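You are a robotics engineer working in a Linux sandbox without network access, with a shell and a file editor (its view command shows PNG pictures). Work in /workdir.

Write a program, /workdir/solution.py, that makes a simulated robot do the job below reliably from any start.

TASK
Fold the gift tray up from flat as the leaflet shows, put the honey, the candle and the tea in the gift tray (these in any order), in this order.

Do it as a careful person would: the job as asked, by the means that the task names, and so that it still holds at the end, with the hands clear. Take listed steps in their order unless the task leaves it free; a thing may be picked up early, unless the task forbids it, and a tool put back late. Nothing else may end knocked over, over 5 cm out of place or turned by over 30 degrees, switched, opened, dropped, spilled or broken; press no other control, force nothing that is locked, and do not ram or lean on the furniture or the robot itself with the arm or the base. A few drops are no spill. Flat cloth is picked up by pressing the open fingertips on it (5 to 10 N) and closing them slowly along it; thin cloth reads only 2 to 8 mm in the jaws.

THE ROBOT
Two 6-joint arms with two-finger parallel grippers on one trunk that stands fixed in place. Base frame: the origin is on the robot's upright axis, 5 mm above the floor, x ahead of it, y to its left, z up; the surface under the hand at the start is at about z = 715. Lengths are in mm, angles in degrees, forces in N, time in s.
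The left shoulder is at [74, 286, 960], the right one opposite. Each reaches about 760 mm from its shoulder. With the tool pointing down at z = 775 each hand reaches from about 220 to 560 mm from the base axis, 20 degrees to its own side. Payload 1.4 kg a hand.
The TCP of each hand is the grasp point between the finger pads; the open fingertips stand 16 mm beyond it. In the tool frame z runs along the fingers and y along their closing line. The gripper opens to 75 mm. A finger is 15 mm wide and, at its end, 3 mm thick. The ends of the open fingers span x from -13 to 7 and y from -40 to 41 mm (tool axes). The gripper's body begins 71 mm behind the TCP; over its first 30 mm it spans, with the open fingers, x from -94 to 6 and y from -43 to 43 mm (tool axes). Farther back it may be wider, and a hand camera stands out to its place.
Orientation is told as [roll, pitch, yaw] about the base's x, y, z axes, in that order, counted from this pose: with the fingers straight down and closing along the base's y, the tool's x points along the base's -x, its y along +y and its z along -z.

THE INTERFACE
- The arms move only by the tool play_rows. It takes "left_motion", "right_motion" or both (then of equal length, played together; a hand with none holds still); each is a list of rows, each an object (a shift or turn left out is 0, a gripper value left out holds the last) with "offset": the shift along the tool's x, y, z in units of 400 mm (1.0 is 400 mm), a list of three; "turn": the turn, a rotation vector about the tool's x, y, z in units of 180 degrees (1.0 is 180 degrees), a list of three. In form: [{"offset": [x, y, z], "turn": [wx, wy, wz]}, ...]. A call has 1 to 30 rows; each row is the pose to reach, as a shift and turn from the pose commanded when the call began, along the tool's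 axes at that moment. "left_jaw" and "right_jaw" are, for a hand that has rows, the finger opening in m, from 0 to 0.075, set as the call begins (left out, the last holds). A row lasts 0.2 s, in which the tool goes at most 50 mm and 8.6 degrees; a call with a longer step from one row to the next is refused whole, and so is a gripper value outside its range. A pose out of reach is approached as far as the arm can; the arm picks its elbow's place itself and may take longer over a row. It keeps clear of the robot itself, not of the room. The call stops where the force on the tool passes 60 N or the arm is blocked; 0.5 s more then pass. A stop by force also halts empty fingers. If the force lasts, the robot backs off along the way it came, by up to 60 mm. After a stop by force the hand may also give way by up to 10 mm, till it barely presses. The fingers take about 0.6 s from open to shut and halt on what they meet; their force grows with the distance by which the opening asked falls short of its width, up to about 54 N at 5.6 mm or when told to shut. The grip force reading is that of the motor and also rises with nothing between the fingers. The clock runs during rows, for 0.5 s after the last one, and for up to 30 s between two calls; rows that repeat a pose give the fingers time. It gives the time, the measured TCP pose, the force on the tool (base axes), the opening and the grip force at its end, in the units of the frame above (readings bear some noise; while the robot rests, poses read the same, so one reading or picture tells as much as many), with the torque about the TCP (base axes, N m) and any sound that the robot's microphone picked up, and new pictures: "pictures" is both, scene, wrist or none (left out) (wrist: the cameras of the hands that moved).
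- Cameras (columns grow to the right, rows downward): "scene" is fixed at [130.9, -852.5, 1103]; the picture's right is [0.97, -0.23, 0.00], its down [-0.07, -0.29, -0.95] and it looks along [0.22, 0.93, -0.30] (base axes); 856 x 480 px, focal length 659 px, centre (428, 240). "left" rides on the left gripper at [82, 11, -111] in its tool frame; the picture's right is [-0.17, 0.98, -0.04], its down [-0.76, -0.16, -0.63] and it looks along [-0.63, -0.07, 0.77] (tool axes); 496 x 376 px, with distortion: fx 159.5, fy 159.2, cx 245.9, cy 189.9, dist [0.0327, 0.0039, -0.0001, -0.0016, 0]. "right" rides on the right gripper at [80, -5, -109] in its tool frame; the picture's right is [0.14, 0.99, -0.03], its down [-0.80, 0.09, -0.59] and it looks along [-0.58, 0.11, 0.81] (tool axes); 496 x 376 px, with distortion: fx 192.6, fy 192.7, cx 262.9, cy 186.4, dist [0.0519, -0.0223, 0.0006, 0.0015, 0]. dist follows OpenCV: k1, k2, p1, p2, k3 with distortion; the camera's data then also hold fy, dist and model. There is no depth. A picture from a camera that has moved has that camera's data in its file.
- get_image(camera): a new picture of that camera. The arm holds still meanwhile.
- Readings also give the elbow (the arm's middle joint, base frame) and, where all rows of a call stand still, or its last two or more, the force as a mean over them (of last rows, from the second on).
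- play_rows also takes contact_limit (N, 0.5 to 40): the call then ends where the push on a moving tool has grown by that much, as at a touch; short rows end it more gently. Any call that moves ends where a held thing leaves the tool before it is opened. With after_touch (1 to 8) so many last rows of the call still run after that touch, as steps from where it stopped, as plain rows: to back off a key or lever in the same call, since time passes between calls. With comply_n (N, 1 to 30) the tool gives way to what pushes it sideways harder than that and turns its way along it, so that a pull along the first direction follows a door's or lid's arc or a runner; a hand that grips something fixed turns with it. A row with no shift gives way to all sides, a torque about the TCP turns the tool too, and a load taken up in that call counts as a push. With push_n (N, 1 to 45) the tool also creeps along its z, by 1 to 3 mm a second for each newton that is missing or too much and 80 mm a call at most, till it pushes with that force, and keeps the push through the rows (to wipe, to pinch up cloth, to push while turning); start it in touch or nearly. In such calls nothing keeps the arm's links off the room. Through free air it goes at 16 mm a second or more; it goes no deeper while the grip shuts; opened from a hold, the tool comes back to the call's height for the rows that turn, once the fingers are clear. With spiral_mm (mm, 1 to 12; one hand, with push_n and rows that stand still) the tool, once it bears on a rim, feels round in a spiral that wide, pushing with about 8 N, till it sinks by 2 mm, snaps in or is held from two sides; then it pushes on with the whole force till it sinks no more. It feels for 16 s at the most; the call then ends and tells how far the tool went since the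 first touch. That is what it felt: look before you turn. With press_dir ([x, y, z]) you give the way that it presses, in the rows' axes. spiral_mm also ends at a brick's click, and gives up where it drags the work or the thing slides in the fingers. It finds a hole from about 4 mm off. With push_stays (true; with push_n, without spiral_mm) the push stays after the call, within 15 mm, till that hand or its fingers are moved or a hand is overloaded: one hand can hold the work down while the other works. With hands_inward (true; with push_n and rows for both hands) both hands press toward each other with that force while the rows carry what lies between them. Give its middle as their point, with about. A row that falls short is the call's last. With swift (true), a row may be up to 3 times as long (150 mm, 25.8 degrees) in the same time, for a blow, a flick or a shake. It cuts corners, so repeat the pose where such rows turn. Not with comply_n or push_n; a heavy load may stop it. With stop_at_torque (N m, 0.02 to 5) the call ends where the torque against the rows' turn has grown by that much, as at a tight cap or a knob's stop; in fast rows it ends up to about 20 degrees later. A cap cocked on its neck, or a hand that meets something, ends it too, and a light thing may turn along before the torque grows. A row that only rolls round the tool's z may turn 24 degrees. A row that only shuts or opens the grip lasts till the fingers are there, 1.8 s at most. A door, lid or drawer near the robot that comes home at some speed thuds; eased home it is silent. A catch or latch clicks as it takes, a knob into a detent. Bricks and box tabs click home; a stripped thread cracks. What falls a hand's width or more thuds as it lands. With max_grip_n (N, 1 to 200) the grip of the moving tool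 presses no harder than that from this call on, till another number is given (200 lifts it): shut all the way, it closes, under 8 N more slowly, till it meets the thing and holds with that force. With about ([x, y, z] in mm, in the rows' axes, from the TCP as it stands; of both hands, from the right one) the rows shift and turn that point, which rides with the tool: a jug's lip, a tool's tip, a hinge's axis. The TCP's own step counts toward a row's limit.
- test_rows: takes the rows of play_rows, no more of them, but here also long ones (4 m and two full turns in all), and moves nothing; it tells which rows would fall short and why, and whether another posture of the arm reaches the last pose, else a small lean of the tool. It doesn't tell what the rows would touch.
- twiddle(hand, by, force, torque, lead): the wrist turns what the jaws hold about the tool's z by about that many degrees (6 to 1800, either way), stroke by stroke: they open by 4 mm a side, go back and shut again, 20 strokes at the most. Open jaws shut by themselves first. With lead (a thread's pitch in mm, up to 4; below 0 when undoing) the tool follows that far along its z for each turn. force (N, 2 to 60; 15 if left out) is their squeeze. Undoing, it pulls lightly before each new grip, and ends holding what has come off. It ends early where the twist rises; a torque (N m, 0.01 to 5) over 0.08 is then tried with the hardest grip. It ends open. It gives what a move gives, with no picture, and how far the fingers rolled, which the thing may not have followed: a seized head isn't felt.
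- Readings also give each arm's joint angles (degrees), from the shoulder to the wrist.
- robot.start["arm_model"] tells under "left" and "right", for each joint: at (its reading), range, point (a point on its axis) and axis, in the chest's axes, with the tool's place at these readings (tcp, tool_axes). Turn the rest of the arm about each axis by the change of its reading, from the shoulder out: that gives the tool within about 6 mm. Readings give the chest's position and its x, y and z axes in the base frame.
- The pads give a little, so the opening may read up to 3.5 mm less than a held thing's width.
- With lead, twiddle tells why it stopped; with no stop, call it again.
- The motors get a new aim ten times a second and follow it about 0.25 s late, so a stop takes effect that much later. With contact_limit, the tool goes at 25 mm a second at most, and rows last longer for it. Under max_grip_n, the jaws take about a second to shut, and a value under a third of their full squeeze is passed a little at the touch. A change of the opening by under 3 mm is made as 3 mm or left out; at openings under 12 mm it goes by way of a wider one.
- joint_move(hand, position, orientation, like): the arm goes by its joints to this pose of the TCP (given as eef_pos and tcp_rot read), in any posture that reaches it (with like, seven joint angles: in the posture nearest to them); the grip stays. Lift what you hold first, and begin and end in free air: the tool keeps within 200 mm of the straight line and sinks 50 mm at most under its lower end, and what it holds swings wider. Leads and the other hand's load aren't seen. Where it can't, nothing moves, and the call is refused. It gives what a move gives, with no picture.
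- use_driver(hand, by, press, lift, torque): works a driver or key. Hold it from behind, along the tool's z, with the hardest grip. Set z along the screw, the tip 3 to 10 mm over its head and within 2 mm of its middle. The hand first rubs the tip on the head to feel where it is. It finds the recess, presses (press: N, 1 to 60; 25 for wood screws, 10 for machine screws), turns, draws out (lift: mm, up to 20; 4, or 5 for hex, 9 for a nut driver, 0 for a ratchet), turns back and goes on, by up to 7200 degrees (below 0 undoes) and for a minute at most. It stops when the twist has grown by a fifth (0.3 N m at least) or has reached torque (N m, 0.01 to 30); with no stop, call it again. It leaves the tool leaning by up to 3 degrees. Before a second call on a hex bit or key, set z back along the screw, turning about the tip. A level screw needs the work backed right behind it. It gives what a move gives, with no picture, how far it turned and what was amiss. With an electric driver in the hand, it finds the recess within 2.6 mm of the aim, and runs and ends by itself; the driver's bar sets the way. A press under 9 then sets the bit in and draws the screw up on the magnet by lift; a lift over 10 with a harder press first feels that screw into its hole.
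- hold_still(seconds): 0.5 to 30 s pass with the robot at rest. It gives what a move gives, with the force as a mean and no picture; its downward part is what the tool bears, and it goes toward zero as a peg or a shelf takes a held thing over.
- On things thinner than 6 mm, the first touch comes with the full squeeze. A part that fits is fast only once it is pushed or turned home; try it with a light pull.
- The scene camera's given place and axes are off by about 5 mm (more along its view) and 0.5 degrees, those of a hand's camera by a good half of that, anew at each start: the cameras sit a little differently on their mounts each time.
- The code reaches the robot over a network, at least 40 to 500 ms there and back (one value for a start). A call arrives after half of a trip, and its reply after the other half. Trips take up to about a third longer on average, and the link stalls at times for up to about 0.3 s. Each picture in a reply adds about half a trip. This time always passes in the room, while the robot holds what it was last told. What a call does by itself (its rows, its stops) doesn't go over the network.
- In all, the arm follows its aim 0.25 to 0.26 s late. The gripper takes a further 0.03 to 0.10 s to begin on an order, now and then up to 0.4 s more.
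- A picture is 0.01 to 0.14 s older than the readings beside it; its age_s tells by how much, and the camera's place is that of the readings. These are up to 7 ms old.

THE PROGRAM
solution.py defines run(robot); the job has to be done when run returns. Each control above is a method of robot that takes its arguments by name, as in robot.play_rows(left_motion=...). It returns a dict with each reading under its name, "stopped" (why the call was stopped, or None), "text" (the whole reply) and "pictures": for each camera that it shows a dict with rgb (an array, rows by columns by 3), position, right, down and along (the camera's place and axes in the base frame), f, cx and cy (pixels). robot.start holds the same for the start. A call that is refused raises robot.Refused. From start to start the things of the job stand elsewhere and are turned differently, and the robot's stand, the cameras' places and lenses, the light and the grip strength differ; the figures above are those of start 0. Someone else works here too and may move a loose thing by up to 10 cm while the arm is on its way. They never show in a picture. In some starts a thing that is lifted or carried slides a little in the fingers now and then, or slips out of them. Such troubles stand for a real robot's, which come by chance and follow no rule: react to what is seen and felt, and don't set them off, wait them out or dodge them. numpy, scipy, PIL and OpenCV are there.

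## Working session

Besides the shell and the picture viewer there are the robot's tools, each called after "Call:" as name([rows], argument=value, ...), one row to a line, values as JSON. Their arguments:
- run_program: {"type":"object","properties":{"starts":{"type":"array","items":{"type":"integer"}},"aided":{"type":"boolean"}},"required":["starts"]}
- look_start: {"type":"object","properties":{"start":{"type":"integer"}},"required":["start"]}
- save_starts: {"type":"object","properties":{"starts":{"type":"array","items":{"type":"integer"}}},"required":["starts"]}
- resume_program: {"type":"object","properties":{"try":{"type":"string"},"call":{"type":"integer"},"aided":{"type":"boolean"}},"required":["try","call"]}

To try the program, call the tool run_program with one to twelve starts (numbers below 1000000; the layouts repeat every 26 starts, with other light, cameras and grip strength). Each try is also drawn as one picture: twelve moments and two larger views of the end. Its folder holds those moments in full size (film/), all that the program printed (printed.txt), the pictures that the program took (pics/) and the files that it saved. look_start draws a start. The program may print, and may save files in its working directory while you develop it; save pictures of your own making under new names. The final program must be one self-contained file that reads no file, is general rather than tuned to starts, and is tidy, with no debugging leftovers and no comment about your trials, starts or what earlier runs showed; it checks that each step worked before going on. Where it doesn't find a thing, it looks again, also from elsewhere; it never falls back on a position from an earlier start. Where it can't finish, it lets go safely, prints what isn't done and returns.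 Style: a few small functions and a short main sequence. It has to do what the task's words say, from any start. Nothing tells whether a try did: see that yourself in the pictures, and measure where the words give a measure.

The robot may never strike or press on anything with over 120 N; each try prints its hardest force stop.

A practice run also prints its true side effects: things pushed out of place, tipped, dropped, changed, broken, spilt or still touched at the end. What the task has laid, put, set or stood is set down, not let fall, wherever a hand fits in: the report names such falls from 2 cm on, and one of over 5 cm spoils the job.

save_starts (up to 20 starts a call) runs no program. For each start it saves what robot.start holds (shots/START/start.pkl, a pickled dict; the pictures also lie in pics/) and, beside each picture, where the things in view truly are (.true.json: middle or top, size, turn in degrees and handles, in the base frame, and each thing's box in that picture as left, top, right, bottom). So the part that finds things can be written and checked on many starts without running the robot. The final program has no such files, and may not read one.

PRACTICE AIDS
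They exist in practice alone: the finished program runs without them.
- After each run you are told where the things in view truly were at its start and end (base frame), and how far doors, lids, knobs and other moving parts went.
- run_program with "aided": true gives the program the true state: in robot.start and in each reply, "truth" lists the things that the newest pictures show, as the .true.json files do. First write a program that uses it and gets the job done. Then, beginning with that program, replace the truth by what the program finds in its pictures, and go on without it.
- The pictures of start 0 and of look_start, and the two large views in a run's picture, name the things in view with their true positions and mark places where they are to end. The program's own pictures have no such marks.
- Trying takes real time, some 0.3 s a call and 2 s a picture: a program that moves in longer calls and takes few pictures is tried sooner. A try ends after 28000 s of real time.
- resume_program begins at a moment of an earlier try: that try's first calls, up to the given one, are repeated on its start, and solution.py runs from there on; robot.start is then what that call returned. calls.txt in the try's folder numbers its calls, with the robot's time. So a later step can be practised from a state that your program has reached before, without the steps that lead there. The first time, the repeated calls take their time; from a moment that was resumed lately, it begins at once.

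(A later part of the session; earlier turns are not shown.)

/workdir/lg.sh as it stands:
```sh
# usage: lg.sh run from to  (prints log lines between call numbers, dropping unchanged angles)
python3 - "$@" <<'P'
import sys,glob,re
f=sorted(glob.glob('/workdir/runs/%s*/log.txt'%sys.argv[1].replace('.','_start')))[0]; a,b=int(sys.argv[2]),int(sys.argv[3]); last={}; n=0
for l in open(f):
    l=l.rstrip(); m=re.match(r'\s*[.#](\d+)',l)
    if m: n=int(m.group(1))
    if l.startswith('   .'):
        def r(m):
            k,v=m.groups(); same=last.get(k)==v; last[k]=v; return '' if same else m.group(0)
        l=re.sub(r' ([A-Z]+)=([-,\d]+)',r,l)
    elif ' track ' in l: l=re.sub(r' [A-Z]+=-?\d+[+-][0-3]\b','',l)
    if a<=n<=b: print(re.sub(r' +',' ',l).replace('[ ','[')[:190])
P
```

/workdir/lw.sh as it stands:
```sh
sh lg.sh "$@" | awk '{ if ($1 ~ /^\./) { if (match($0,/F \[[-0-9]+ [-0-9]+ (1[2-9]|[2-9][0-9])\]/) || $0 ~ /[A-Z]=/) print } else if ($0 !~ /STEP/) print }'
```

```bash
cd /workdir && cat src/3_model.py src/debug.py src/state.py; grep -n "def nudge_stroke" -A22 old/6_strokes_055.py; cat le.sh; ls runs | tail -12
```

```text
# ---------------------------------------------------------------- the things

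def crease(angle, reach, z=0):
    """A hinge's frame: y along the crease, the panel lying towards -x."""
    return pose(turn=(0, 0, angle)) @ pose((-reach, 0, z))


class Panel:
    """A piece of the blank: the panel it hangs on, its hinge, its outline and which of its edges are cut."""

    def __init__(self, parent, hinge, outline, cuts):
        self.parent, self.hinge = parent, hinge
        self.corners = np.array([(x, y, z) for x, y in outline for z in (-1.5, 1.5)])
        self.cuts = []
        for i in cuts:
            face = self.corners[2 * i:2 * i + 4]
            normal = np.cross(face[2] - face[0], UP)
            self.cuts.append((face, normal * np.sign(normal @ (face[0] - self.corners.mean(0)))))


def blank():
    """The panels round the base; the tray's x points to the back wall and its y to the left end."""
    def strip(length, near, far):
        return [(0, near), (-length, far), (-length, -far), (0, -near)]

    ear = np.array([(0, 51.8), (-38, 48.8), (-63.4, 35.5), (-63.4, 5), (0, 2)])
    panels = {wall: Panel(None, crease(angle, 66.5, 1.5), strip(53.5, 100, 100), [1]) for wall, angle in zip(WALLS, (0, 180))}
    for end, s in ENDS.items():
        panels[end + " front ear"] = Panel("front wall", crease(-90 * s, 100), ear * (1, -s), [0, 1, 2])
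        panels[end + " back ear"] = Panel("back wall", crease(90 * s, 100), ear * (1, s), [0, 1, 2])
        panels[end + " outer"] = Panel(None, crease(-90 * s, 103.3, 1.5), strip(53, 67.5, 67.5), [0, 2])
        panels[end + " top"] = Panel(end + " outer", crease(0, 53), strip(6.9, 64, 64), [])
        panels[end + " inner"] = Panel(end + " top", crease(0, 6.9), strip(52.2, 64, 61.5), [0, 1, 2])
    return panels


WALLS = ("front wall", "back wall")
ENDS = {"left": 1, "right": -1}
PANELS = blank()
BASE = np.array(list(product((-66.5, 66.5), (-103.3, 103.3), (3,))))
SLOT = np.array(list(product((21, 49), (95, 99.5), (3,))))
HALF_HEART = np.array([(x, y, 3) for x, y in [(13.5, 0), (18.1, 5.4), (20.3, 10), (20.4, 16), (16.5, 23.7),
                                              (11.6, 26.9), (5.9, 27.9), (-2, 25.3), (-10.4, 18.4), (-28.3, 0)]])


def family(name):
    """A panel and all that hang on it."""
    return [name] + [m for n, panel in PANELS.items() if panel.parent == name for m in family(n)]


class Solid:
    """A box about the origin of T; radius rounds it out sideways, so that a thin one is a cylinder."""

    def __init__(self, T, half, radius=0):
        self.T, self.half, self.radius = T, np.array(half, float), radius

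    def moved(self, T):
        return Solid(T, self.half, self.radius)

    def footing(self):
        """The level frame under its middle; its y axis is level however it lies."""
        return pose((*self.T[:2, 3], self.corners()[:, 2].min()), (0, 0, bearing(self.T[:3, 1]) - 90))

    def postures(self, footing):
        """The ways it may lie there, upright first."""
        turned = [self.moved(pose(turn=turn)) for turn in ((0, 0, 0), (0, 90, 0))]
        turned += [] if self.radius else [Solid(np.eye(4), self.half[[0, 2, 1]])]
        return [solid.moved(footing @ inv(solid.footing()) @ solid.T) for solid in turned]

    def gap(self, balls):
        def outside(d):
            return norm(np.maximum(d, 0), axis=1) + np.minimum(d.max(1), 0)

        d = np.abs((balls[:, :3] - self.T[:3, 3]) @ self.T[:3, :3]) - self.half
        return (outside(np.c_[outside(d[:, :2]) - self.radius, d[:, 2]]) - balls[:, 3]).min()

    def corners(self):
        angles = np.arange(9, 360, 18)
        ring = np.c_[cos(angles), sin(angles), 0 * angles]
        ring = ring * self.radius + np.sign(ring) * self.half
        return apply(self.T, np.vstack([ring + UP * self.half, ring - UP * self.half]))


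def box_round(T, points):
    return Solid(T @ pose((points.min(0) + points.max(0)) / 2), np.ptp(points, axis=0) / 2)


TRUNK = Solid(pose((-14, 0, 812)), (186, 425, 33))


class Tray:
    """The pose of the base and the angle of each crease. facing tells which way round the printed heart lies."""

    def __init__(self, T, angles=None, facing=1):
        self.T, self.angles, self.facing = T, angles or dict.fromkeys(PANELS, 0.0), facing

    def moved(self, T):
        return Tray(T, dict(self.angles), self.facing)

    def bent(self, angles):
        return Tray(self.T, {**self.angles, **angles}, self.facing)

    def standing(self):
        return [wall for wall in WALLS if self.angles[wall] > 52]

    def hinge(self, name):
        return self.frame(PANELS[name].parent) @ PANELS[name].hinge

    def frame(self, name):
        return self.T if name is None else self.hinge(name) @ pose(turn=(0, self.angles[name], 0))

    def rim(self, names=PANELS):
        """Points along the edges of the named panels."""
        return np.vstack([apply(self.frame(n), np.vstack(np.linspace(PANELS[n].corners[:-2:2], PANELS[n].corners[2::2], 9)))
                          for n in names])

    def solids(self, skip=(), above=8):
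        frames = [(self.frame(name), panel.corners) for name, panel in PANELS.items() if name not in skip]
        return [box_round(T, P) for T, P in frames if apply(T, P)[:, 2].max() > self.T[2, 3] + above]

    def shapes(self, eye):
        """(convex patch, how red it is) as seen from eye, from the lowest to the highest."""
        shapes = [(BASE, 1)] + [(HALF_HEART * (self.facing, s, 1), 0) for s in (1, -1)]
        shapes += [(SLOT * (a, b, 1), 0.3) for a, b in product((1, -1), repeat=2)]
        shapes = [(apply(self.T, P), value) for P, value in shapes]
        frames = [(self.frame(name), panel) for name, panel in PANELS.items()]
        for T, panel in sorted(frames, key=lambda f: apply(f[0], f[1].corners)[:, 2].max()):
            shapes.append((apply(T, panel.corners), 1))
            seen_from = (eye - T[:3, 3]) @ T[:3, :3]
            shapes += [(apply(T, face), 0) for face, normal in panel.cuts if normal @ (seen_from - face[0]) > 0]
        return shapes



LOG = open('log.txt', 'w'); OUT = print
def print(*a, **k): OUT(*a, **k, file=LOG, flush=True)
class Spy:
    def __init__(s, robot):
        s.robot = robot; s.start = robot.start; s.Refused = robot.Refused; s.n = 0; s.truth = {}; s.note(robot.start)
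    def note(s, r):
        s.truth.update({t['name'].replace('gift tray ', ''): t for t in r.get('truth') or []}); s.last = r; s.time = r.get('time', getattr(s, 'time', 0))
        for line in r.get('text', '').split('\n'):
            if not line.startswith(('time', 'left_', 'right_', 'chest', 'taken', 'left joints', 'right joints')): print('#%d TEXT' % s.n, line)
    def __getattr__(s, name):
        def call(**kw):
            s.n += 1; r = getattr(s.robot, name)(**kw); s.note(r); return r
        return call
def wrap(name, after=None, before=None, owner=None):
    f = getattr(owner, name) if owner else globals()[name]
    def g(*a, **k):
        x = before(*a, **k) if before else None; r = None
        try:
            r = f(*a, **k); return r
        finally:
            if after: after(r, x, *a, **k)
    setattr(owner, name, g) if owner else globals().__setitem__(name, g)
RECORD = []
def on_view(r, x, b, camera, picture=None, near=None, load=None):
    p = b.robot.last['pictures'][camera]; cv2.imwrite('v%04d.png' % b.robot.n, np.ascontiguousarray(p['rgb'][..., ::-1]))
    RECORD.append(dict(n=b.robot.n, camera=camera, picture={k: v for k, v in p.items() if k != 'rgb'}, state=freeze(b), truth=dict(b.robot.truth), load=load and vars(load), by=[f.name for f in traceback.extract_stack()[-6:] if f.name not in ('g', 'on_view')]))
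def on_track(r, x, b, arm, worked=None, load=None):
    T = b.robot.truth; RECORD[-1]['worked'] = worked
    if not T: return print('#%d track' % b.robot.n, P(b.tray.T), ' '.join('%s=%d' % (short(n), a) for n, a in b.tray.angles.items() if a))
    print('#%d track' % b.robot.n, tray_report(b.tray, T)); t = true_tray(T); t.T = GAUGE @ t.T
    if HELP and (distance(t.T, b.tray.T) > 10 or max(abs(t.angles[n] - b.tray.angles[n]) for n in PANELS if 'top' not in n and 'inner' not in n) > 12): print('#%d BAD' % b.robot.n); b.tray = t
def on_survey(r, x, b):
    T = b.robot.truth
    for a in b.arms: print('error', a.error)
    if T:
        print('#%d survey' % b.robot.n, tray_report(b.tray, T), b.tray.facing * true_tray(T).facing)
        GAUGE[:3, 3] = (b.tray.T - true_tray(T).T)[:3, 3]
        for n in GRIPS:
            if n in b.things: print('  ', item_report(b.things[n], T, n))
def on_refit(r, x, b, view, name):
    RECORD[-1]['item'] = name; print('#%d refit' % b.robot.n, name in b.things, item_report({**b.things, **b.astray}[name], b.robot.truth, name))
def on_round(r, x, b):
    for n in x: print('#%d found' % b.robot.n, n in b.things and item_report(b.things[n], b.robot.truth, n), n in b.things and b.things[n].T[2, 2])
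def on_perform(b, plan, worked=None):
    print('#%d t%d PLAN' % (b.robot.n, b.robot.time), ' + '.join('%.1f %s %s %s' % (c, a.name[0], s.func.__name__, [x for x in s.args if np.size(x) < 4]) for c, a, s in plan))
DATA = []
def on_play(r, x, arm, track, jaw=None, grip=None):
    DATA.append(dict(n=arm.robot.n, side=arm.side, q=arm.q, cmd=inverse(arm.side, arm.sent), goal=arm.goal, motor=arm.motor, push=arm.push, sense=arm.sense, F=arm.reply.get(arm.name + '_mean force', arm.reply[arm.name + '_force']), M=arm.reply[arm.name + '_torque'], J=arm.reply[arm.name + '_joint angles'], w=arm.width, tray=BENCH[0].tray.T))
    W = inv(BENCH[0].tray.T); p, g = (W @ arm.here())[:3, 3], (W @ arm.target())[:3, 3]; T = arm.robot.truth
    print('   .%d' % arm.robot.n, arm.name[0], p.round().astype(int), 'err', (p - g).round().astype(int), 'F', (W[:3, :3] @ arm.reply[arm.name + '_force']).round().astype(int), 'w', arm.width, 'g', arm.reply[arm.name + '_gripper_force'],
          P(true_tray(T).T) + (' z%d tilt%d ' % (dz, T['gift tray']['tilt']) if abs(dz := (GAUGE @ true_tray(T).T - BENCH[0].tray.T)[2, 3]) > 4 or T['gift tray']['tilt'] > 1 else ' ') + ' '.join('%s=%d' % (short(n), a) for n, a in true_tray(T).angles.items() if abs(a) > 1) + ''.join(' %s=%s' % (n[0].upper(), ','.join('%d' % round(v) for v in [*apply(W @ GAUGE, T[n]['centre']) - (0, 0, T[n]['size'][2] / 2), T[n]['tilt']])) for n in GRIPS if n in T and min(BENCH[0].tabs.values()) > 1) if 'gift tray' in T else '')
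STEPS = []
def on_step(b, *a):
    STEPS.append((a[-1], round(b.tray.angles.get(a[-1], 0) / 8)))
    if HELP and a[-1] != 'pack' and STEPS.count(STEPS[-1]) > 3 + 2 * ('outer' in a[-1]): raise RuntimeError('stuck')
    pickle.dump((freeze(b), b.robot.n, b.robot.truth), open('s%d.pkl' % b.robot.n, 'wb')); print('#%d t%d STEP' % (b.robot.n, b.robot.time), a[-1])
wrap('view', on_view, owner=Bench); wrap('track', on_track); wrap('survey', on_survey); wrap('refit', on_refit); wrap('perform', before=on_perform); wrap('play', on_play, owner=Arm)
wrap('work', before=on_step); wrap('pack_next', before=lambda b: on_step(b, 'pack')); wrap('round_up', on_round, lambda b: list(b.astray))
wrap('calibrate', lambda r, x, b, s: print('cal %d rms %.2f' % (len(s), r)))
BENCH = []; wrap('__init__', lambda r, x, b, robot: BENCH.append(b), owner=Bench)
main = run
def run(robot):
    spy = Spy(robot); t0 = time.process_time()
    try:
        if RESUME:
            d, spy.n, truth = pickle.load(open('/workdir/runs/%s.pkl' % RESUME, 'rb')); spy.truth = {**truth, **spy.truth}
            def init(b, robot):
                vars(b).update(vars(thaw(robot, d))); BENCH.append(b)
                for a in b.arms: a.note(robot.start)
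            Bench.__init__ = init
        experiment(Bench(spy)) if 'experiment' in globals() else main(spy)
    except Exception:
        print(traceback.format_exc())
    pickle.dump(RECORD, open('record.pkl', 'wb')); pickle.dump(DATA, open('data.pkl', 'wb')); print('END calls', spy.n, 'time', spy.time, 'cpu %d' % (time.process_time() - t0))
    OUT(''.join([l[:150].rstrip() + '\n' for l in open('log.txt') if l.startswith(('Trying', 'Done', 'Not done', 'END')) or 'BAD' in l or 'Error' in l][-8:]))

import pickle, traceback, time, copy
np.set_printoptions(precision=1, suppress=True, linewidth=220)
GAUGE = np.eye(4)
def freeze(b):
    b.gauge = GAUGE
    return copy.deepcopy(dict(arms=[{k: v for k, v in vars(a).items() if k not in ('robot', 'reply')} for a in b.arms], tray=vars(b.tray), things={n: vars(t) for n, t in b.things.items()}, astray={n: vars(t) for n, t in b.astray.items()},
                rest={k: v for k, v in vars(b).items() if k not in ('robot', 'arms', 'tray', 'things', 'astray')}))
def build(c, d):
    o = c.__new__(c); vars(o).update(copy.deepcopy(d)); return o
def thaw(robot, d):
    b = build(Bench, d['rest']); b.robot = robot; b.arms = [build(Arm, a) for a in d['arms']]; b.tray = build(Tray, d['tray']); b.things = {n: build(Solid, t) for n, t in d['things'].items()}
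    b.astray = {n: build(Solid, t) for n, t in d.get('astray', {}).items()}; vars(b).setdefault('tabs', {'left outer': 2 * (b.tray.angles['left outer'] > 80), 'right outer': 2 * (b.tray.angles['right outer'] > 80)})
    b.tray = b.tray.bent({n: 90 for n in PANELS if b.tabs.get(n.split()[0] + ' outer', 0) > 1})
    for a in b.arms: a.robot = robot
    GAUGE[:] = getattr(b, 'gauge', np.eye(4))
    return b
def true_tray(T):
    t = T['gift tray']; flip = t['yaw'] > 0
    sw = {'left': 'right', 'right': 'left', 'front': 'back', 'back': 'front'} if flip else {}
    sw.update(outer='outer wall', top='wall top', inner='inner wall')
    return Tray(pose(np.array(t['centre']) - [0, 0, 1.5], (0, 0, (t['yaw'] + 180) % 180 - 90)), {n: T.get(' '.join(sw.get(w, w) for w in n.split()), {'now': 0})['now'] for n in PANELS}, 1 - 2 * flip)
def true_item(T, n):
    t = T[n]; h = np.array(t['size']) / 2; F = pose(t['centre'], (0, 0, t['yaw']))
    return Solid(F, h) if n == 'tea' else Solid(F, (0, 0, h[2]), h[0])
def short(n): return ''.join(w[0] for w in n.split()).upper()
def P(T): return '(%d,%d,%d)' % (T[0, 3], T[1, 3], round(bearing(T[:3, 0])))
def tray_report(tray, T):
    t = true_tray(T); D = inv(GAUGE @ t.T) @ tray.T
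    return '%s d%s %.1f tilt%d ' % (P(t.T), D[:3, 3], bearing(D[:3, 0]), T['gift tray']['tilt']) + ' '.join('%s=%d%+d' % (short(n), a, round(tray.angles[n] - a)) for n, a in t.angles.items() if abs(a) > 1 or abs(tray.angles[n]) > 1)
def item_report(s, T, n):
    if n not in T: return '%s %s %s r%d' % (n, P(s.T), s.half * 2, s.radius)
    t = true_item(T, n)
    return '%s %s d%s size%s r%.1f yaw%d tilt%d' % (n, P(t.T), (s.T - GAUGE @ t.T)[:3, 3], 2 * (s.half - t.half), s.radius - t.radius, (bearing(s.T[:3, 0]) - bearing(t.T[:3, 0]) + 90) % 180 - 90 if n == 'tea' else 0, T[n]['tilt'])
100:def nudge_stroke(outer, spot, heading, tilt, lean, tray):
101-    """Press the shut fingers against the far edge of a flat end flap and curl it up by friction."""
102-    H, flat = tray.hinge(outer), tray.bent(dict.fromkeys(family(outer), 0))
103-
104-    def at(a, off=0, z=0):
105-        E = flat.bent(dict(zip(family(outer), a * np.array([0.2, 0.4, 0.4])))).frame(family(outer)[-1])
106-        edge = apply(inv(H) @ E, (-52.2 - off, 0, 0))
107-        return astride(H, edge[0], spot, edge[2] + z, -lean - a / 5, 5, heading, tilt)
108-
109-    keys = [Key(at(0, 7, 90)), Key(at(0, 7, 45), rest=0), Key(at(0, 7, 6), exact=True),
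110-            Key(at(0, 7, -2), push=-3 * UP, speed=25), Key(at(0, 0, -2), push=H[:3, :3] @ (10, 0, -2), rest=2)]
111-    keys += [Key(at(a), push=(H @ pose(turn=(0, a, 0)))[:3, :3] @ (8, 0, 0.8 + a / 30), rest=1 + 6 * (a == 84))
112-             for a in range(12, 85, 12)]
113-    return keys + [Key(at(84, 25)), Key(at(0, 30, 110), rest=3)]
114-
115-
116-def end_stroke(outer, heading, tilt, lean, tray):
117-    """Scoop a lifted end flap up and over the ears, tuck it down inside and squeeze it till its tabs snap in."""
118-    def key(x, z, roll, width, force=0, **how):
119-        push = H[:3, :3] @ (-x, 0, -z) * force / np.hypot(x, z)  # towards the crease
120-        return Key(astride(H, x, 0, z, roll, width, heading, tilt), width, push, grip=25, exact=(x, z) == (edge - 15, 4), **how)
121-
122-    H, edge = tray.hinge(outer), -110 if tray.angles[outer] < 35 else -95
sh lg.sh "$@" | grep -E "[LR][OTI]=|PLAN|TEXT|BAD|Trying|Done|END" | sed -E 's/ g [0-9.]+//' | cut -c1-130
047_start1
048_start1
049_start1
050_start1
051_start1
052_start1
053_start1
054_start1
055_start1
056_start1
057_start1
058_start1
```

```bash
cd /workdir && cat src/5_bench.py src/5_look.py src/9_main.py
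```

```text
# ---------------------------------------------------------------- the workplace

CUBE = np.array(list(product((1, -1), repeat=3)))


def rest_pose(arm):
    return hand((290, 345 * arm.side, 930), 0)


def towards_foot(arm, T, lean):
    """A lean of the wrist towards the arm's own foot, which lengthens the reach."""
    way = (arm.foot - T)[:2, 3]
    return lean * way / norm(way)


class Bench:
    """The robot and what it knows of the things on the table."""

    def __init__(self, robot):
        self.robot = robot
        self.arms = [Arm(robot, name) for name in ENDS]
        self.tray, self.things = Tray(pose((380, 0, 720))), {}
        self.tabs = {end + " outer": 0 for end in ENDS}  # how many have clicked into their slots
        self.astray = {}  # items that are no longer where they were last seen
        self.brink = None  # an upright plane behind which there surely is table

    def other(self, arm):
        return self.arms[arm is self.arms[0]]

    def clearance(self, arm, keys, tray, skip, rival):
        """How safely the arm passes these keys: 0 is barely, 1 is with ease. skip names what it may touch."""
        aims = [(arm.strained(key), key.width) for key in keys if key.push.any()]
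        score = min([arm.margin(key.T) for key in keys] + [arm.margin(T) + 5 for T, _ in aims]) / 8
        if score < 0:
            return score - 5
        B = np.vstack([arm.balls(key.T, key.width, key.load) for key in keys])
        A = np.vstack([B] + [arm.balls(*aim) for aim in aims])
        scores = [1, score, (TRUNK.gap(A) - 10) / 20, ((B[:, 2] - B[:, 3])[B[:, 3] > 4].min() - tray.T[2, 3]) / 8,
                  ((cdist(A[:, :3], rival[:, :3]) - A[:, 3:] - rival[:, 3]).min() - 10) / 20]
        scores += [(thing.gap(B) - 2) / 15 for name, thing in self.things.items() if name not in skip]
        self.why = scores + [min([9] + [(panel.gap(B) + 3) / 8 for panel in tray.solids(skip)])]
        return min(self.why)

    def choose(self, options, tray, skip=(), rival=None):
        """The best of (cost, arm, stroke) as (clearance, arm, stroke); a stroke gives the keys for a tray.

        The other arm is taken to be at rest unless rival gives its balls.
        """
        best, choice = -np.inf, None
        resting = {self.other(arm): arm.balls(rest_pose(arm), 0) for arm in self.arms}
        for cost, arm, stroke in sorted(options, key=lambda option: option[0]):
            if 1 - cost <= best:
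                break
            clearance = self.clearance(arm, stroke(tray), tray, skip, resting[arm] if rival is None else rival)
            if clearance - cost - (clearance < 0) > best:
                best, choice = clearance - cost - (clearance < 0), (clearance, arm, stroke)
        return choice

    def travel(self, arm, key, skip=()):
        """Go to the key by the joints, by a higher way if the straight one is tight."""
        def track(*stops):
            path = []
            for a, b in zip(stops, stops[1:]):
                n = 1 + int(np.abs((b - a) / (3.5, 3.5, 4, 4, 4, 6)).max())
                path += list(np.linspace(a, b, n + 1)[1:])
            return path[:-1] + [end + share * (([start] + path)[-2] - end) for share in (0.4, 0.1, 0, 0)]

        def higher(q, angle):
            return np.clip(q + (0, -angle, 0, angle, 0, 0), arm.limits[:, 0] + 5, arm.limits[:, 1] - 5)

        def ease(path):
            return self.clearance(arm, [Key(arm.tip(q), key.width, load=key.load) for q in path], self.tray, skip, rival)

        start, end, other = arm.goal, arm.joints(key.T), self.other(arm)
        rival, home = other.balls(other.target(), other.width), arm.joints(rest_pose(arm))
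        routes = [track(start, end)] + [track(start, higher(start, a), *via, higher(end, a), end)
                                        for via in ([], [home]) for a in (8, 16, 26)]
        enough = min(0.8, ease([start, end]) - 0.1)
        route = next((r for r in routes if ease(r) >= enough), None) or max(routes, key=ease)
        arm.trim = np.zeros(6)
        arm.play([(q, np.zeros(6)) for q in route], key.jaw, key.grip)

    def release(self, arm):
        """Take the hand off the tray if it is holding it down."""
        if arm.push.any():
            arm.follow([Key(arm.target()), Key(raised(arm.target(), 90), speed=100)])

    def park(self, arm):
        self.release(arm)
        if steps(arm.target(), rest_pose(arm), 20, 10) > 1:
            self.travel(arm, Key(rest_pose(arm)))

    def recover(self):
        """After a stop: let go, rise clear and take up a known pose again."""
        for arm in self.arms:
            if arm.adrift:
                arm.let_go(self.tray.T[2, 3] + 110)

    def view(self, camera, picture=None, near=None, load=None):
        """What a camera sees now (or saw in picture), with the hands and their load masked."""
        picture = picture or self.robot.get_image(camera=camera)["pictures"][camera]
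        T, covers = camera_pose(picture), []
        for arm in self.arms:
            B = arm.balls(arm.here(), arm.width, load if arm.name == camera else None)
            P = B[:, None, :3] + (1.1 * B[:, None, 3:] + 1.5) * (CUBE @ arm.here()[:3, :3].T)
            parts = np.split(P, (13, 26, 38, 41, 43, 45, 51))
            if arm.name == camera:
                T = arm.eye(arm.q, arm.error)
                del parts[4]
            covers += [np.vstack(part) for part in parts if len(part)]
        return View(picture, T, covers, self.tops(near))

    def tops(self, near=None):
        """Where the table is to be expected: round the tray, or round the item near."""
        if near:
            return [Solid(pose((*near.T[:2, 3], self.tray.T[2, 3])), (0, 0, 0), 130).corners()]
        return [Solid(self.tray.T, (140, 290, 0)).corners()]

    def tray_evidence(self, view):
        bodies = [thing.corners() for thing in self.things.values()]
        return Evidence(view, view.red, bodies, bodies, ramp(blur(view.yellow + view.green, 3), 0.5, 0.7))

    def hover(self, arm, point, height, heading=0, lean=(0, 0)):
        """Bring the arm's camera over a point, as nearly as it can at this height, heading and lean."""
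        def stroke(turn, tilt, extra, _):
            T = hand(point, heading + turn, lean + towards_foot(arm, pose(point), tilt))
            return [Key(raised(pose((*towards_foot(arm, T, 2.5 * tilt), 0)) @ T, height + extra))]

        other = self.other(arm)
        options = [(abs(turn) / 150 + tilt / 80 + extra / 250, arm, partial(stroke, turn, tilt, extra))
                   for turn, tilt, extra in product((0, 25, -25, 50, -50), (0, 10, 20, 30, 45), (0, 40, 90))]
        self.release(arm)
        clearance, _, best = self.choose(options, self.tray, (), other.balls(other.target(), other.width))
        if clearance < 0:
            raise Setback("there is no room for the %s hand to look" % arm.name)
        self.travel(arm, best(self.tray)[0])


# ---------------------------------------------------------------- looking

# Where the left hand looks at the blank from, to learn its errors: x, y, height, heading and lean; the right one mirrors it.
STATIONS = [(0, 150, 190, 0, 0, 0), (-20, 230, 150, 50, 0, 10), (40, 110, 115, 0, -15, 25), (-30, 140, 115, -45, 0, -15),
            (-20, 110, 115, -90, 25, 0), (30, 50, 115, -90, -30, 10), (20, 60, 110, -10, 0, 0)]
ERROR_SPREAD = np.r_[[3] * 6, 3, 3, 3, 1, 1, 1, 2.5, 2.5, 6, 0.4, 0.4, 0.4]
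ROUGH = (40, 40, 25, 5, 5, 15)
JAR, CARTON = Solid(np.eye(4), (0, 0, 33), 23), Solid(np.eye(4), (27.5, 20, 37.5))


def sight_blank(bench, view, reach, swivel):
    """The flat blank as this view alone places it, or None."""
    evidence = bench.tray_evidence(view)
    tray = fit_tray(evidence, seek_tray(evidence, bench.tray, reach, swivel), ROUGH, {}, (8, 4, 2))
    tray = best_tray(evidence, [Tray(tray.T, facing=facing) for facing in (1, -1)], 2)
    tray = fit_tray(evidence, tray, ROUGH, {}, (1,))
    fits = tray_misfit(evidence, tray) < 0.06 and view.shows(tray.rim()).mean() > 0.2
    return tray if fits else None


def calibrate(bench, sights):
    """Solve for both arms' errors and the blank's pose from (arm, joints, view, blank as seen)."""
    def errors(x, arm):
        return x[:18] if arm is bench.arms[0] else x[18:36]

    def placed(x):
        return pose(x[36:39], (0, 0, x[39]))

    def miss(x):
        misses = [view.pixels(apply(inv(arm.eye(q, errors(x, arm))) @ placed(x), P)) - uv for arm, q, view, P, uv in marks]
        return np.r_[x[:36] * 2 / np.tile(ERROR_SPREAD, 2), np.vstack(misses).ravel()]

    marks, rim = [], Tray(np.eye(4)).rim()[::9]
    for arm, q, view, seen in sights:
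        P = rim[view.shows(apply(view.T @ seen, rim)) > 0.5]
        marks.append((arm, q, view, P, view.pixels(apply(seen, P))))
    guess = np.r_[bench.arms[0].error, bench.arms[1].error, bench.tray.T[:3, 3], bearing(bench.tray.T[:3, 0])]
    result = least_squares(miss, guess, max_nfev=12)
    for arm in bench.arms:
        arm.error = errors(result.x, arm)
    bench.tray = bench.tray.moved(placed(result.x))
    for _, _, view, seen in sights:
        view.T = bench.tray.T @ inv(seen)
    return np.sqrt(np.mean(result.fun ** 2))


def find_blank(bench):
    """Find the blank and the leaflet roughly, from the first pictures or else from higher up."""
    for camera, spot in [("left", None), ("scene", None), ("right", None), ("left", 100), ("right", -100)]:
        if spot:
            arm = bench.arms[camera == "right"]
            bench.park(bench.other(arm))
            bench.hover(arm, (340, spot, 720), 220)
        view = bench.view(camera)
        tray = sight_blank(bench, view, 210, 60)
        if tray:
            bench.tray = tray.moved(level(tray.T))
            view.T = bench.tray.T @ inv(tray.T) @ view.T
            view.sort_colours(bench.tops())
            bench.things["leaflet"] = find_leaflet([view, bench.view("scene")], bench.tray)
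            return
    raise Setback("the flat tray is not in sight")


def survey(bench):
    """Look at the blank from all stations: this gives the arms' errors and where everything stands."""
    bench.things.clear()
    find_blank(bench)
    sights, facings = [], []
    for arm in bench.arms:
        bench.park(bench.other(arm))
        for x, y, height, heading, *lean in STATIONS:
            bench.hover(arm, bench.tray.T[:3, 3] + (x, y * arm.side, 0), height, heading * arm.side, np.multiply(lean, (1, arm.side)))
            view = bench.view(arm.name)
            tray = sight_blank(bench, view, 30, 0)
            if tray:
                sights.append((arm, arm.q, view, inv(view.T) @ tray.T))
                facings.append(tray.facing)
                calibrate(bench, sights)
        if sum(sight[0] is arm for sight in sights) < 4 or calibrate(bench, sights) > 3:
            raise Setback("the views of the flat tray do not agree")
    bench.tray.facing = 1 if sum(facings) > 0 else -1
    views = [sight[2] for sight in sights] + [bench.view("scene")]
    bench.things["leaflet"] = find_leaflet(views, bench.tray)
    for name, model in (("tea", CARTON), ("candle", JAR), ("honey", JAR)):
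        bench.things[name] = search(bench, model, views, True)
    stout_first = sorted((bench.things["honey"], bench.things["candle"]), key=lambda item: item.half[2] / item.radius)
    bench.things["honey"], bench.things["candle"] = stout_first
    ahead = level(bench.things["leaflet"].T)[:3, 0]
    on_table = np.vstack([bench.tray.rim()] + [thing.corners() for thing in bench.things.values()])
    bench.brink = np.r_[ahead, -(on_table @ ahead).min()]


def search(bench, model, views, new):
    """Find an item in these views, looking from more places as long as it is missing."""
    for x, y, heading in ((330, 330, 20), (330, -330, -20), (480, -280, 0), (480, 280, 0), (400, 0, 0), (400, 0, -50)):
        item = find_item(views, model, list(bench.things.values()), bench.tray, new)
        if item:
            return item
        arm = bench.arms[y < 0]
        bench.park(bench.other(arm))
        bench.hover(arm, np.array([x, y, bench.tray.T[2, 3]]), 200, heading)
        views.append(bench.view(arm.name))
    raise Setback("an item is not in sight")


def track(bench, arm, worked=None, load=None):
    """Refit the tray to what the hand's camera sees now; worked names a panel that has been moved."""
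    evidence = bench.tray_evidence(bench.view(arm.name, load=load))
    for reach in (0, 30, 120):
        tray = seek_tray(evidence, bench.tray, reach, reach // 4)
        for _ in range(2 if worked else 0):
            tray = fit_tray(evidence, seek_creases(evidence, tray, worked), (15, 15, 1, 0.3, 0.3, 6), {}, (4,))
        creases = {name: 8 if worked and name in family(worked) else 3 for name, angle in tray.angles.items() if angle % 90}
        tray = fit_tray(evidence, tray, (15, 15, 1.5, 0.5, 0.5, 6), creases, (4, 2, 1))
        if tray_misfit(evidence, tray) < 0.08 + 0.08 * bool(bench.astray and not load):
            bench.tray = tray.moved(level(tray.T)).bent({n: max(0, tray.angles[n]) for n in PANELS if "ear" not in n})
            return
    raise Setback("the tray does not look as expected")


def inspect(bench, arm, worked=None):
    """Look at the tray from straight above, over the panel that has been worked on."""
    tray = bench.tray
    spot = apply(inv(tray.T), tray.hinge(worked)[:3, 3]) * (0.5, 0.8, 0) if worked else (0, 30 * arm.side, 0)
    bench.hover(arm, apply(tray.T, spot), 130, bearing(tray.T[:3, 0]))
    track(bench, arm, worked)


# ---------------------------------------------------------------- the job

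def withdraw(bench):
    """Take both hands clear of the work."""
    for arm in sorted(bench.arms, key=lambda arm: arm.push.any()) * 2:
        with suppress(Setback, bench.robot.Refused):
            bench.recover()
            bench.park(arm)


def run(robot):
    bench = Bench(robot)
    try:
        repeat(bench, partial(survey, bench), lambda: bench.brink is not None, 3, "find the tray and the three items")
        fold_tray(bench)
        pack(bench)
        print("Done: the tray is folded and the honey, the candle and the tea stand in it.")
    except GivenUp as step:
        print("Not done: could not %s; the steps after it are left undone." % step)
    withdraw(bench)
```

```bash
cd /workdir && sh le.sh 058 0 2000; echo ------; sh le.sh 057 320 2000 | head -150
```

```text
#320 t725 PLAN 1.0 r hold_stroke [] + 1.0 l nudge_stroke ['left outer', 0, 90, 0, 5]
#346 t773 PLAN 1.0 l hold_stroke [] + 1.0 r nudge_stroke ['right outer', 0, -90, 0, 5]
#373 track (371,-5,-4) d[2. -0.2 0.1] 0.9 tilt0 RT=0+5
END calls 373 time 826.0 cpu 6
------
#320 t725 PLAN 1.0 r hold_stroke [] + 1.0 l nudge_stroke ['left outer', 0, 90, 0, 5]
 .342 l [4 213 15] err [4 -4 0] F [0 6 -1] w 0.0 (372,-16,-5) LO=4 LT=5 LI=4
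 .343 l [3 209 29] err [3 -4 1] F [0 7 -1] w 0.0 (372,-16,-5) LO=6 LT=10 LI=9
 .344 l [4 204 39] err [4 -3 -2] F [-1 6 0] w 0.0 (372,-16,-5) LO=8 LT=14 LI=13
 .345 l [3 197 47] err [3 -2 -5] F [1 6 1] w 0.0 (372,-16,-5) LT=23 LI=14
 .346 l [0 168 59] err [0 -22 -2] F [2 0 -1] w 0.0 (372,-16,-5) LT=15 LI=-1
#351 t780 PLAN 1.0 r hold_stroke [] + 1.0 l nudge_stroke ['left outer', 0, 90, 0, 5]
 .359 l [-2 206 18] err [-2 -11 3] F [0 6 1] w 0.0 (372,-16,-5) LT=31 LI=6
 .360 l [-2 195 30] err [-2 -18 1] F [0 3 -1] w 0.0 (372,-16,-5) LT=41 LI=11
 .361 l [-2 187 40] err [-2 -20 -1] F [-1 3 0] w 0.0 (372,-16,-5) LO=6 LT=43
 .362 l [-2 182 46] err [-2 -17 -6] F [0 3 -2] w 0.0 (372,-16,-5) LO=10
 .363 l [-2 176 52] err [-2 -13 -9] F [2 2 -2] w 0.0 (372,-16,-5) LO=14 LT=44
 .364 l [-2 171 56] err [-2 -8 -12] F [0 2 -2] w 0.0 (372,-16,-5) LO=16 LT=47
 .365 l [-2 166 58] err [-2 0 -15] F [1 2 -1] w 0.0 (372,-16,-5) LT=50
 .366 l [1 173 97] err [1 4 -1] F [1 0 -1] w 0.0 (372,-16,-5) LO=3 LT=24
#368 track (372,-16,-5) d[3.6 3.6 1.9] 3.2 tilt0 BW=82+5 LT=24+6
#368 t810 PLAN 0.7 r hold_stroke [] + 1.0 l end_stroke ['left outer', 90, 0, 42]
#373 track (372,-16,-5) d[3.6 0.7 1.5] 1.8 tilt0 BW=82+4 LO=3-4 LT=24+5
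#382 track (372,-16,-5) d[2.4 1.9 0.9] 2.9 tilt0 BW=82+4 LO=3-4 LT=24+5
 .390 l [-1 187 27] err [-1 2 0] F [2 2 -2] w 0.0 (372,-15,-5) LO=9 LT=32 LI=2
 .391 l [0 163 14] err [0 -1 3] F [0 2 2] w 0.0 (372,-15,-5) LO=12 LT=43 LI=6
 .392 l [-1 154 24] err [-1 -2 -3] F [3 2 -3] w 0.0 (372,-15,-5) LO=26 LT=34 LI=3
 .393 l [-2 148 38] err [-2 0 -4] F [0 1 -3] w 14.8 (372,-15,-5) LFE=85 LO=50 LT=27 LI=1
 .394 l [-2 149 40] err [-2 6 -5] F [-1 1 -2] w 44.8 (372,-15,-5) LFE=87 LBE=84 LO=64
 .395 l [0 132 48] err [0 5 -1] F [-1 2 -2] w 44.8 (372,-15,-5) LFE=88 LBE=87 LO=79
 .396 l [0 124 53] err [1 5 0] F [0 2 -2] w 44.8 (372,-15,-5) LFE=89 LBE=88 LO=86
 .397 l [0 117 51] err [0 8 3] F [-3 3 3] w 44.8 (372,-15,-5) LFE=90 LBE=90 LO=90 LT=37 LI=2
 .398 l [-1 114 51] err [-1 18 8] F [-2 8 7] w 44.5 (372,-15,-5) LFE=93 LBE=92 LT=57 LI=4
 .399 l [0 98 47] err [0 9 10] F [-3 4 6] w 44.8 (372,-15,-5) FW=87 BW=84 LFE=101 LBE=96 LT=85 LI=9
 .400 l [2 84 35] err [2 -5 12] F [-3 3 4] w 41.7 (372,-15,-5) BW=86 LFE=90 LBE=90 LT=99 LI=14
 .401 l [3 93 29] err [3 0 12] F [0 0 6] w 27.7 (372,-15,-5) LI=39
 .402 l [3 92 24] err [3 -3 5] F [-3 3 2] w 38.9 (372,-15,-5) LI=44
 .403 l [4 100 27] err [4 4 8] F [3 -2 1] w 22.7 (372,-15,-5) LT=76 LI=91
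 .404 l [4 101 27] err [4 3 10] F [2 1 2] w 10.9 (372,-15,-5) LT=69 LI=110
 .405 l [5 101 27] err [5 2 10] F [3 -2 3] w 8.7 (372,-15,-5) BW=85 LFE=89 LBE=89 LT=62 LI=117
 .406 l [5 102 26] err [5 0 10] F [-2 4 4] w 10.4 (373,-15,-5) LFE=90 LBE=90 LT=71 LI=108
#407 TEXT heard: click, click
 .407 l [5 103 26] err [6 -1 9] F [-2 6 3] w 12.9 (374,-15,-6) LT=82 LI=98
 .408 l [6 104 26] err [6 -1 7] F [-4 7 3] w 16.0 (374,-15,-6) LT=93 LI=86
 .409 l [2 109 22] err [2 2 3] F [3 -3 0] w 40.0 (374,-15,-6) FW=88 BW=87 LFE=89 LBE=89 LO=89 LT=92
#413 track (374,-15,-6) d[2.5 1.5 1.2] 1.9 tilt0 LFE=89-7 LBE=89-5 LT=92-92 LI=86+23
#413 t889 PLAN 1.0 l hold_stroke [] + 1.0 r nudge_stroke ['right outer', 0, -90, 0, 5]
 .436 r [2 -211 15] err [2 6 0] F [3 -5 -1] w 0.0 (374,-10,-6) RO=4 RT=5 RI=5
 .437 r [2 -207 28] err [2 6 0] F [1 -5 -1] w 0.0 (374,-10,-6) RO=7 RT=10 RI=9
#445 t948 PLAN 1.0 l hold_stroke [] + 1.0 r nudge_stroke ['right outer', 0, -90, 0, 5]
 .454 r [1 -212 17] err [1 4 2] F [2 -5 -1] w 0.0 (375,-8,-6) RO=4 RT=6 RI=5
#463 t979 PLAN 1.0 l hold_stroke [] + 1.0 r nudge_stroke ['right outer', 0, -90, 0, 5]
 .473 r [-1 -213 16] err [-1 3 1] F [2 -6 -1] w 0.0 (375,-6,-5) RT=5
 .474 r [-1 -210 27] err [-1 3 -1] F [3 -6 0] w 0.0 (375,-6,-5) RO=6 RT=10 RI=9
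#482 t1012 PLAN 1.0 l hold_stroke [] + 1.0 r nudge_stroke ['right outer', 0, -90, 0, 5]
 .488 r [1 -225 8] err [1 0 1] F [-3 -1 1] w 0.0 (375,-6,-5) LI=87
 .491 r [-2 -214 14] err [-2 3 -1] F [2 -6 -2] w 0.0 (375,-4,-6) RO=4 RT=5 RI=4
 .492 r [-2 -210 26] err [-2 3 -3] F [3 -6 -1] w 0.0 (375,-4,-6) RO=6 RT=9 RI=8
 .493 r [-1 -204 38] err [-1 3 -3] F [-1 -6 0] w 0.0 (375,-4,-6) RO=9 RT=14 RI=13
 .494 r [-1 -195 48] err [-1 4 -4] F [0 -5 0] w 0.0 (375,-4,-6) RO=8 RT=28 RI=14
 .495 r [-1 -178 56] err [-1 12 -5] F [1 -2 1] w 0.0 (375,-4,-6) RO=6 RT=51 RI=13
 .496 r [-1 -172 60] err [-1 6 -8] F [1 -3 0] w 0.0 (375,-4,-6) RO=8 RT=54
 .497 r [0 -165 61] err [0 1 -12] F [1 -3 0] w 0.0 (375,-4,-6) RO=11 RT=59 RI=12
 .498 r [0 -170 96] err [0 -1 -2] F [0 0 -2] w 0.0 (375,-5,-6) RT=29
#500 track (375,-5,-6) d[1.2 0.2 -0.1] 1.9 tilt0 RO=11-11
#500 t1042 PLAN 0.8 l hold_stroke [] + 0.3 r end_stroke ['right outer', -90, -10, 28]
 .522 r [-2 -189 29] err [-2 -3 0] F [0 -2 -2] w 0.0 (375,-6,-6) RO=5 RT=43 RI=4
 .523 r [1 -162 17] err [1 2 5] F [-3 -4 2] w 0.0 (375,-6,-6) RO=6 RT=64 RI=9
 .524 r [0 -159 26] err [0 -3 -2] F [0 -5 -2] w 0.0 (375,-6,-6) RO=15 RT=61 RI=6
 .525 r [0 -153 39] err [0 -4 -3] F [0 -3 0] w 14.8 (375,-6,-6) RO=35 RI=5
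 .526 r [0 -147 46] err [0 -4 0] F [0 -3 0] w 44.5 (375,-6,-6) RFE=86 RBE=86 RO=57 RT=54 RI=4
 .527 r [0 -130 51] err [0 -3 1] F [-1 -3 -1] w 44.8 (375,-6,-6) RFE=88 RBE=88 RO=74 RT=49 RI=3
 .528 r [-1 -122 53] err [-1 -2 0] F [1 -2 -1] w 44.8 (375,-6,-6) RO=81 RT=45
 .529 r [-1 -108 53] err [-1 1 4] F [-4 -3 2] w 44.8 (375,-6,-6) RFE=90 RBE=90 RO=90 RT=50
 .530 r [-2 -99 51] err [-2 -3 7] F [-3 -4 5] w 44.5 (375,-6,-6) RT=70 RI=6
 .531 r [-2 -86 45] err [-2 3 7] F [-3 -3 3] w 44.8 (375,-6,-6) RT=86 RI=9
 .532 r [-2 -83 35] err [-2 5 11] F [-4 -3 5] w 41.7 (375,-6,-6) RT=99 RI=15
 .533 r [-2 -94 27] err [-2 -2 9] F [-2 -2 4] w 20.2 (375,-6,-6) RI=56
 .534 r [-1 -91 19] err [-1 3 0] F [-5 -3 0] w 38.9 (375,-6,-6) RT=98 RI=50
 .535 r [0 -99 21] err [0 -2 1] F [3 2 -1] w 24.6 (375,-6,-6) RT=75 RI=92
 .536 r [-2 -100 23] err [-2 -2 5] F [2 -1 1] w 11.2 (375,-6,-6) BW=87 RT=68 RI=111
 .537 r [0 -100 22] err [0 -1 5] F [4 2 1] w 8.7 (375,-6,-6) RFE=89 RBE=89 RT=61 RI=118
 .538 r [-1 -100 22] err [-1 1 6] F [-3 -6 2] w 10.4 (375,-6,-5) RFE=90 RBE=90 RT=70 RI=109
#539 TEXT heard: click, click
 .539 r [0 -102 22] err [0 2 4] F [-4 -7 2] w 13.4 (375,-6,-5) RT=79 RI=100
 .540 r [0 -103 23] err [0 3 4] F [-3 -5 1] w 16.2 (376,-6,-5) BW=88 RT=85 RI=95
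 .541 r [-2 -107 21] err [-2 0 1] F [3 2 -1] w 40.0 (376,-6,-5) FW=89 BW=89 RFE=89 RBE=89 RO=89 RT=84 RI=94
#545 track (376,-6,-5) d[3.5 2. 1.1] 2.1 tilt0 BW=89+4 RFE=89-6 RBE=89-6 RT=84-38 RI=94-5
END calls 545 time 1121.3 cpu 39
```

```bash
cd /workdir && sh lw.sh 057 0 200 | head -130; sh lg.sh 058 320 375 | cut -c1-120
```

```text
#192 t434 PLAN 0.5 l hold_stroke [] + 1.0 r crease_stroke ['front wall', np.float64(-85.0), 90, -20, 22]
 .193 l [-3 58 93] err [-3 3 -3] F [3 -2 -1] w 0.0 g 41.2 (370,-9,-2) FW=78 BW=77 LBE=-1 RBE=-1
#194 track (370,-9,-2) d[3.4 3.3 0.8] 2.4 tilt0
 .200 l [-5 55 3] err [-5 0 -2] F [1 0 35] w 0.0 g 41.9 (370,-9,-2)
#320 t725 STEP left outer
#320 t725 PLAN 1.0 r hold_stroke [] + 1.0 l nudge_stroke ['left outer', 0, 90, 0, 5]
 .321 l [5 63 4] err [0 0 0] F [0 0 -2] w 0.0 g 42.0 (370,-13,-4) FW=88 BW=82 LFE=83 LBE=82 RFE=85 RBE=84
 .322 l [7 62 97] err [2 -1 3] F [-1 0 -2] w 0.0 g 41.9 (370,-13,-4)
 .323 l [-100 340 196] err [-4 -1 -3] F [2 -1 0] w 0.0 g 41.6 (370,-13,-4)
 .324 r [-1 -61 91] err [-1 1 -2] F [4 2 -1] w 0.0 g 43.7 (370,-13,-4)
#325 track (370,-13,-4) d[2.1 3.4 -0.4] 1.9 tilt0
 .326 r [-2 -63 92] err [-2 -1 -1] F [-3 -1 0] w 0.0 g 43.8 (370,-13,-4)
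 .327 r [-3 -62 9] err [-3 0 -1] F [-1 0 1] w 0.0 g 43.6 (370,-13,-4)
 .328 r [-2 -62 9] err [-2 0 -1] F [-3 0 2] w 0.0 g 43.7 (370,-13,-4)
 .329 r [-1 -62 10] err [-1 0 0] F [-3 -2 1] w 0.0 g 44.5 (370,-13,-4)
 .330 r [0 -61 1] err [0 1 0] F [-1 0 2] w 0.0 g 44.3 (370,-13,-4)
 .331 r [1 -61 4] err [1 1 3] F [0 0 40] w 0.0 g 44.2 (370,-13,-4)
 .332 r [0 -59 5] err [0 3 4] F [0 -5 37] w 0.0 g 44.5 (370,-13,-4)
 .333 l [-1 224 90] err [-1 0 -2] F [-4 1 1] w 0.0 g 41.2 (370,-13,-4)
#334 track (370,-13,-4) d[3.3 -0.5 0. ] 2.2 tilt0
 .335 l [-1 225 89] err [-1 0 -2] F [-3 1 0] w 0.0 g 41.8 (370,-13,-4)
 .336 l [-3 225 6] err [-3 0 -1] F [0 0 2] w 0.0 g 41.6 (370,-13,-4)
 .337 l [4 224 8] err [4 -1 1] F [-2 0 1] w 0.0 g 41.8 (370,-13,-4)
 .338 l [-2 225 6] err [-2 0 -1] F [0 0 2] w 0.0 g 41.6 (370,-13,-4)
 .339 l [-1 225 7] err [-1 0 0] F [2 0 -1] w 0.0 g 41.8 (370,-13,-4)
 .340 l [-3 225 -2] err [-3 0 -1] F [0 1 9] w 0.0 g 42.0 (370,-13,-4)
 .341 l [0 218 -1] err [0 0 0] F [-3 15 15] w 0.0 g 41.1 (370,-12,-4)
 .342 l [-1 218 -1] err [-1 0 0] F [0 12 3] w 0.0 g 41.7 (370,-12,-4)
 .343 l [-3 176 47] err [-3 -1 -10] F [2 -1 -2] w 0.0 g 41.7 (370,-12,-5)
 .344 l [0 204 76] err [0 1 -2] F [0 0 -2] w 0.0 g 41.8 (371,-12,-5)
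 .345 l [0 249 112] err [0 1 1] F [0 -1 -2] w 0.0 g 41.0 (371,-12,-5)
#346 track (371,-12,-5) d[2.7 2. 0.4] 3.2 tilt0
#346 t773 STEP right outer
#346 t773 PLAN 1.0 l hold_stroke [] + 1.0 r nudge_stroke ['right outer', 0, -90, 0, 5]
 .347 r [-1 -59 2] err [1 3 2] F [0 1 -1] w 0.0 g 43.7 (371,-12,-4)
 .348 r [-2 -62 93] err [0 0 3] F [0 0 -2] w 0.0 g 43.4 (371,-12,-4)
 .349 r [-80 -349 196] err [-2 0 -2] F [3 0 1] w 0.0 g 43.7 (371,-12,-4)
 .350 l [-1 62 91] err [-1 0 -2] F [-4 2 -1] w 0.0 g 42.0 (371,-12,-4)
#351 track (371,-12,-4) d[-0.3 1.2 1.1] 1.1 tilt0
 .352 l [0 63 90] err [0 1 -3] F [3 -2 -1] w 0.0 g 41.8 (371,-12,-4)
 .353 l [-2 64 7] err [-2 2 -3] F [1 0 0] w 0.0 g 41.9 (371,-12,-4)
 .354 l [2 60 9] err [2 -2 -1] F [0 1 0] w 0.0 g 41.0 (371,-12,-4)
 .355 l [-1 63 8] err [-1 1 -2] F [2 -1 -1] w 0.0 g 41.7 (371,-12,-4)
 .356 l [-3 64 8] err [-3 2 -2] F [3 -1 -2] w 0.0 g 42.0 (371,-12,-4)
 .357 l [-1 62 3] err [-1 0 2] F [-1 1 1] w 0.0 g 41.5 (371,-12,-4)
 .358 l [-1 60 1] err [-1 -2 0] F [1 -1 34] w 0.0 g 41.1 (371,-12,-4)
 .359 l [1 59 2] err [1 -3 1] F [-1 3 33] w 0.0 g 41.3 (371,-12,-4)
 .360 r [2 -224 91] err [2 1 -1] F [-2 -1 1] w 0.0 g 43.2 (371,-12,-4)
#361 track (371,-12,-4) d[0.8 3.9 0.1] 1.2 tilt0
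 .362 r [1 -225 90] err [1 0 -1] F [-3 -1 1] w 0.0 g 43.8 (371,-12,-4)
 .363 r [-4 -225 5] err [-4 0 -3] F [-1 -1 2] w 0.0 g 44.2 (371,-12,-4)
 .364 r [-1 -225 5] err [-1 -1 -2] F [-3 0 1] w 0.0 g 43.9 (371,-12,-4)
 .365 r [-2 -225 6] err [-2 0 -2] F [1 0 -1] w 0.0 g 43.6 (371,-12,-4)
 .366 r [-2 -225 6] err [-2 0 -1] F [0 0 -2] w 0.0 g 43.6 (371,-12,-4)
 .367 r [-3 -225 -3] err [-2 0 -3] F [0 -1 6] w 0.0 g 43.3 (371,-12,-4)
 .368 r [0 -218 -2] err [0 0 -2] F [-5 -15 12] w 0.0 g 43.9 (371,-12,-4)
 .369 r [-1 -214 -3] err [-1 4 -3] F [-2 -11 0] w 0.0 g 43.4 (371,-8,-4)
 .370 r [2 -175 51] err [2 2 -6] F [0 0 -2] w 0.0 g 43.6 (371,-5,-4)
 .371 r [1 -203 80] err [1 0 2] F [0 0 -1] w 0.0 g 43.2 (371,-5,-4)
 .372 r [-2 -248 113] err [-2 -1 1] F [0 1 -1] w 0.0 g 43.4 (371,-5,-4)
#373 track (371,-5,-4) d[2. -0.2 0.1] 0.9 tilt0 RT=0+5
END calls 373 time 826.0 cpu 6
```

```bash
cd /workdir && for r in 051 050 049 048; do grep -l "wall_stroke" runs/${r}_*/log.txt; done; sh lw.sh 051 0 140 | cut -c1-125 | head -90; cat lg.sh
```

```text
runs/051_start1/log.txt
runs/049_start1/log.txt
#125 t274 PLAN 1.0 l wall_stroke ['back wall', -70, 90, 0, 40]
 .126 l [88 71 80] err [0 1 -1] F [-3 1 0] w 74.8 g 0.1 (373,-16,-4) FW=78
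#127 track (373,-16,-4) d[1.9 2.9 1.2] 1.6 tilt0
 .134 l [89 67 1] err [1 -3 2] F [6 -3 34] w 74.5 g 0.1 (372,-16,-5)
 .135 l [88 64 6] err [4 -6 7] F [5 -2 29] w 69.7 g 7.3 (372,-15,-5)
 .136 l [90 64 7] err [6 -6 8] F [-2 1 27] w 69.7 g 6.8 (372,-15,-5)
 .137 l [88 67 1] err [3 -3 1] F [-5 1 31] w 67.5 g 9.3 (372,-15,-5)
 .139 l [77 65 20] err [2 -5 -2] F [6 0 24] w 53.8 g 6.6 (366,-14,-4) BW=46
 .140 l [92 70 3] err [4 0 2] F [-3 2 12] w 75.0 g 0.0 (360,-13,-3) BW=22
# usage: lg.sh run from to  (prints log lines between call numbers, dropping unchanged angles)
python3 - "$@" <<'P'
import sys,glob,re
f=sorted(glob.glob('/workdir/runs/%s*/log.txt'%sys.argv[1].replace('.','_start')))[0]; a,b=int(sys.argv[2]),int(sys.argv[3]); last={}; n=0
for l in open(f):
    l=l.rstrip(); m=re.match(r'\s*[.#](\d+)',l)
    if m: n=int(m.group(1))
    if l.startswith('   .'):
        def r(m):
            k,v=m.groups(); same=last.get(k)==v; last[k]=v; return '' if same else m.group(0)
        l=re.sub(r' ([A-Z]+)=([-,\d]+)',r,l)
    elif ' track ' in l: l=re.sub(r' [A-Z]+=-?\d+[+-][0-3]\b','',l)
    if a<=n<=b: print(re.sub(r' +',' ',l).replace('[ ','[')[:190])
P
```

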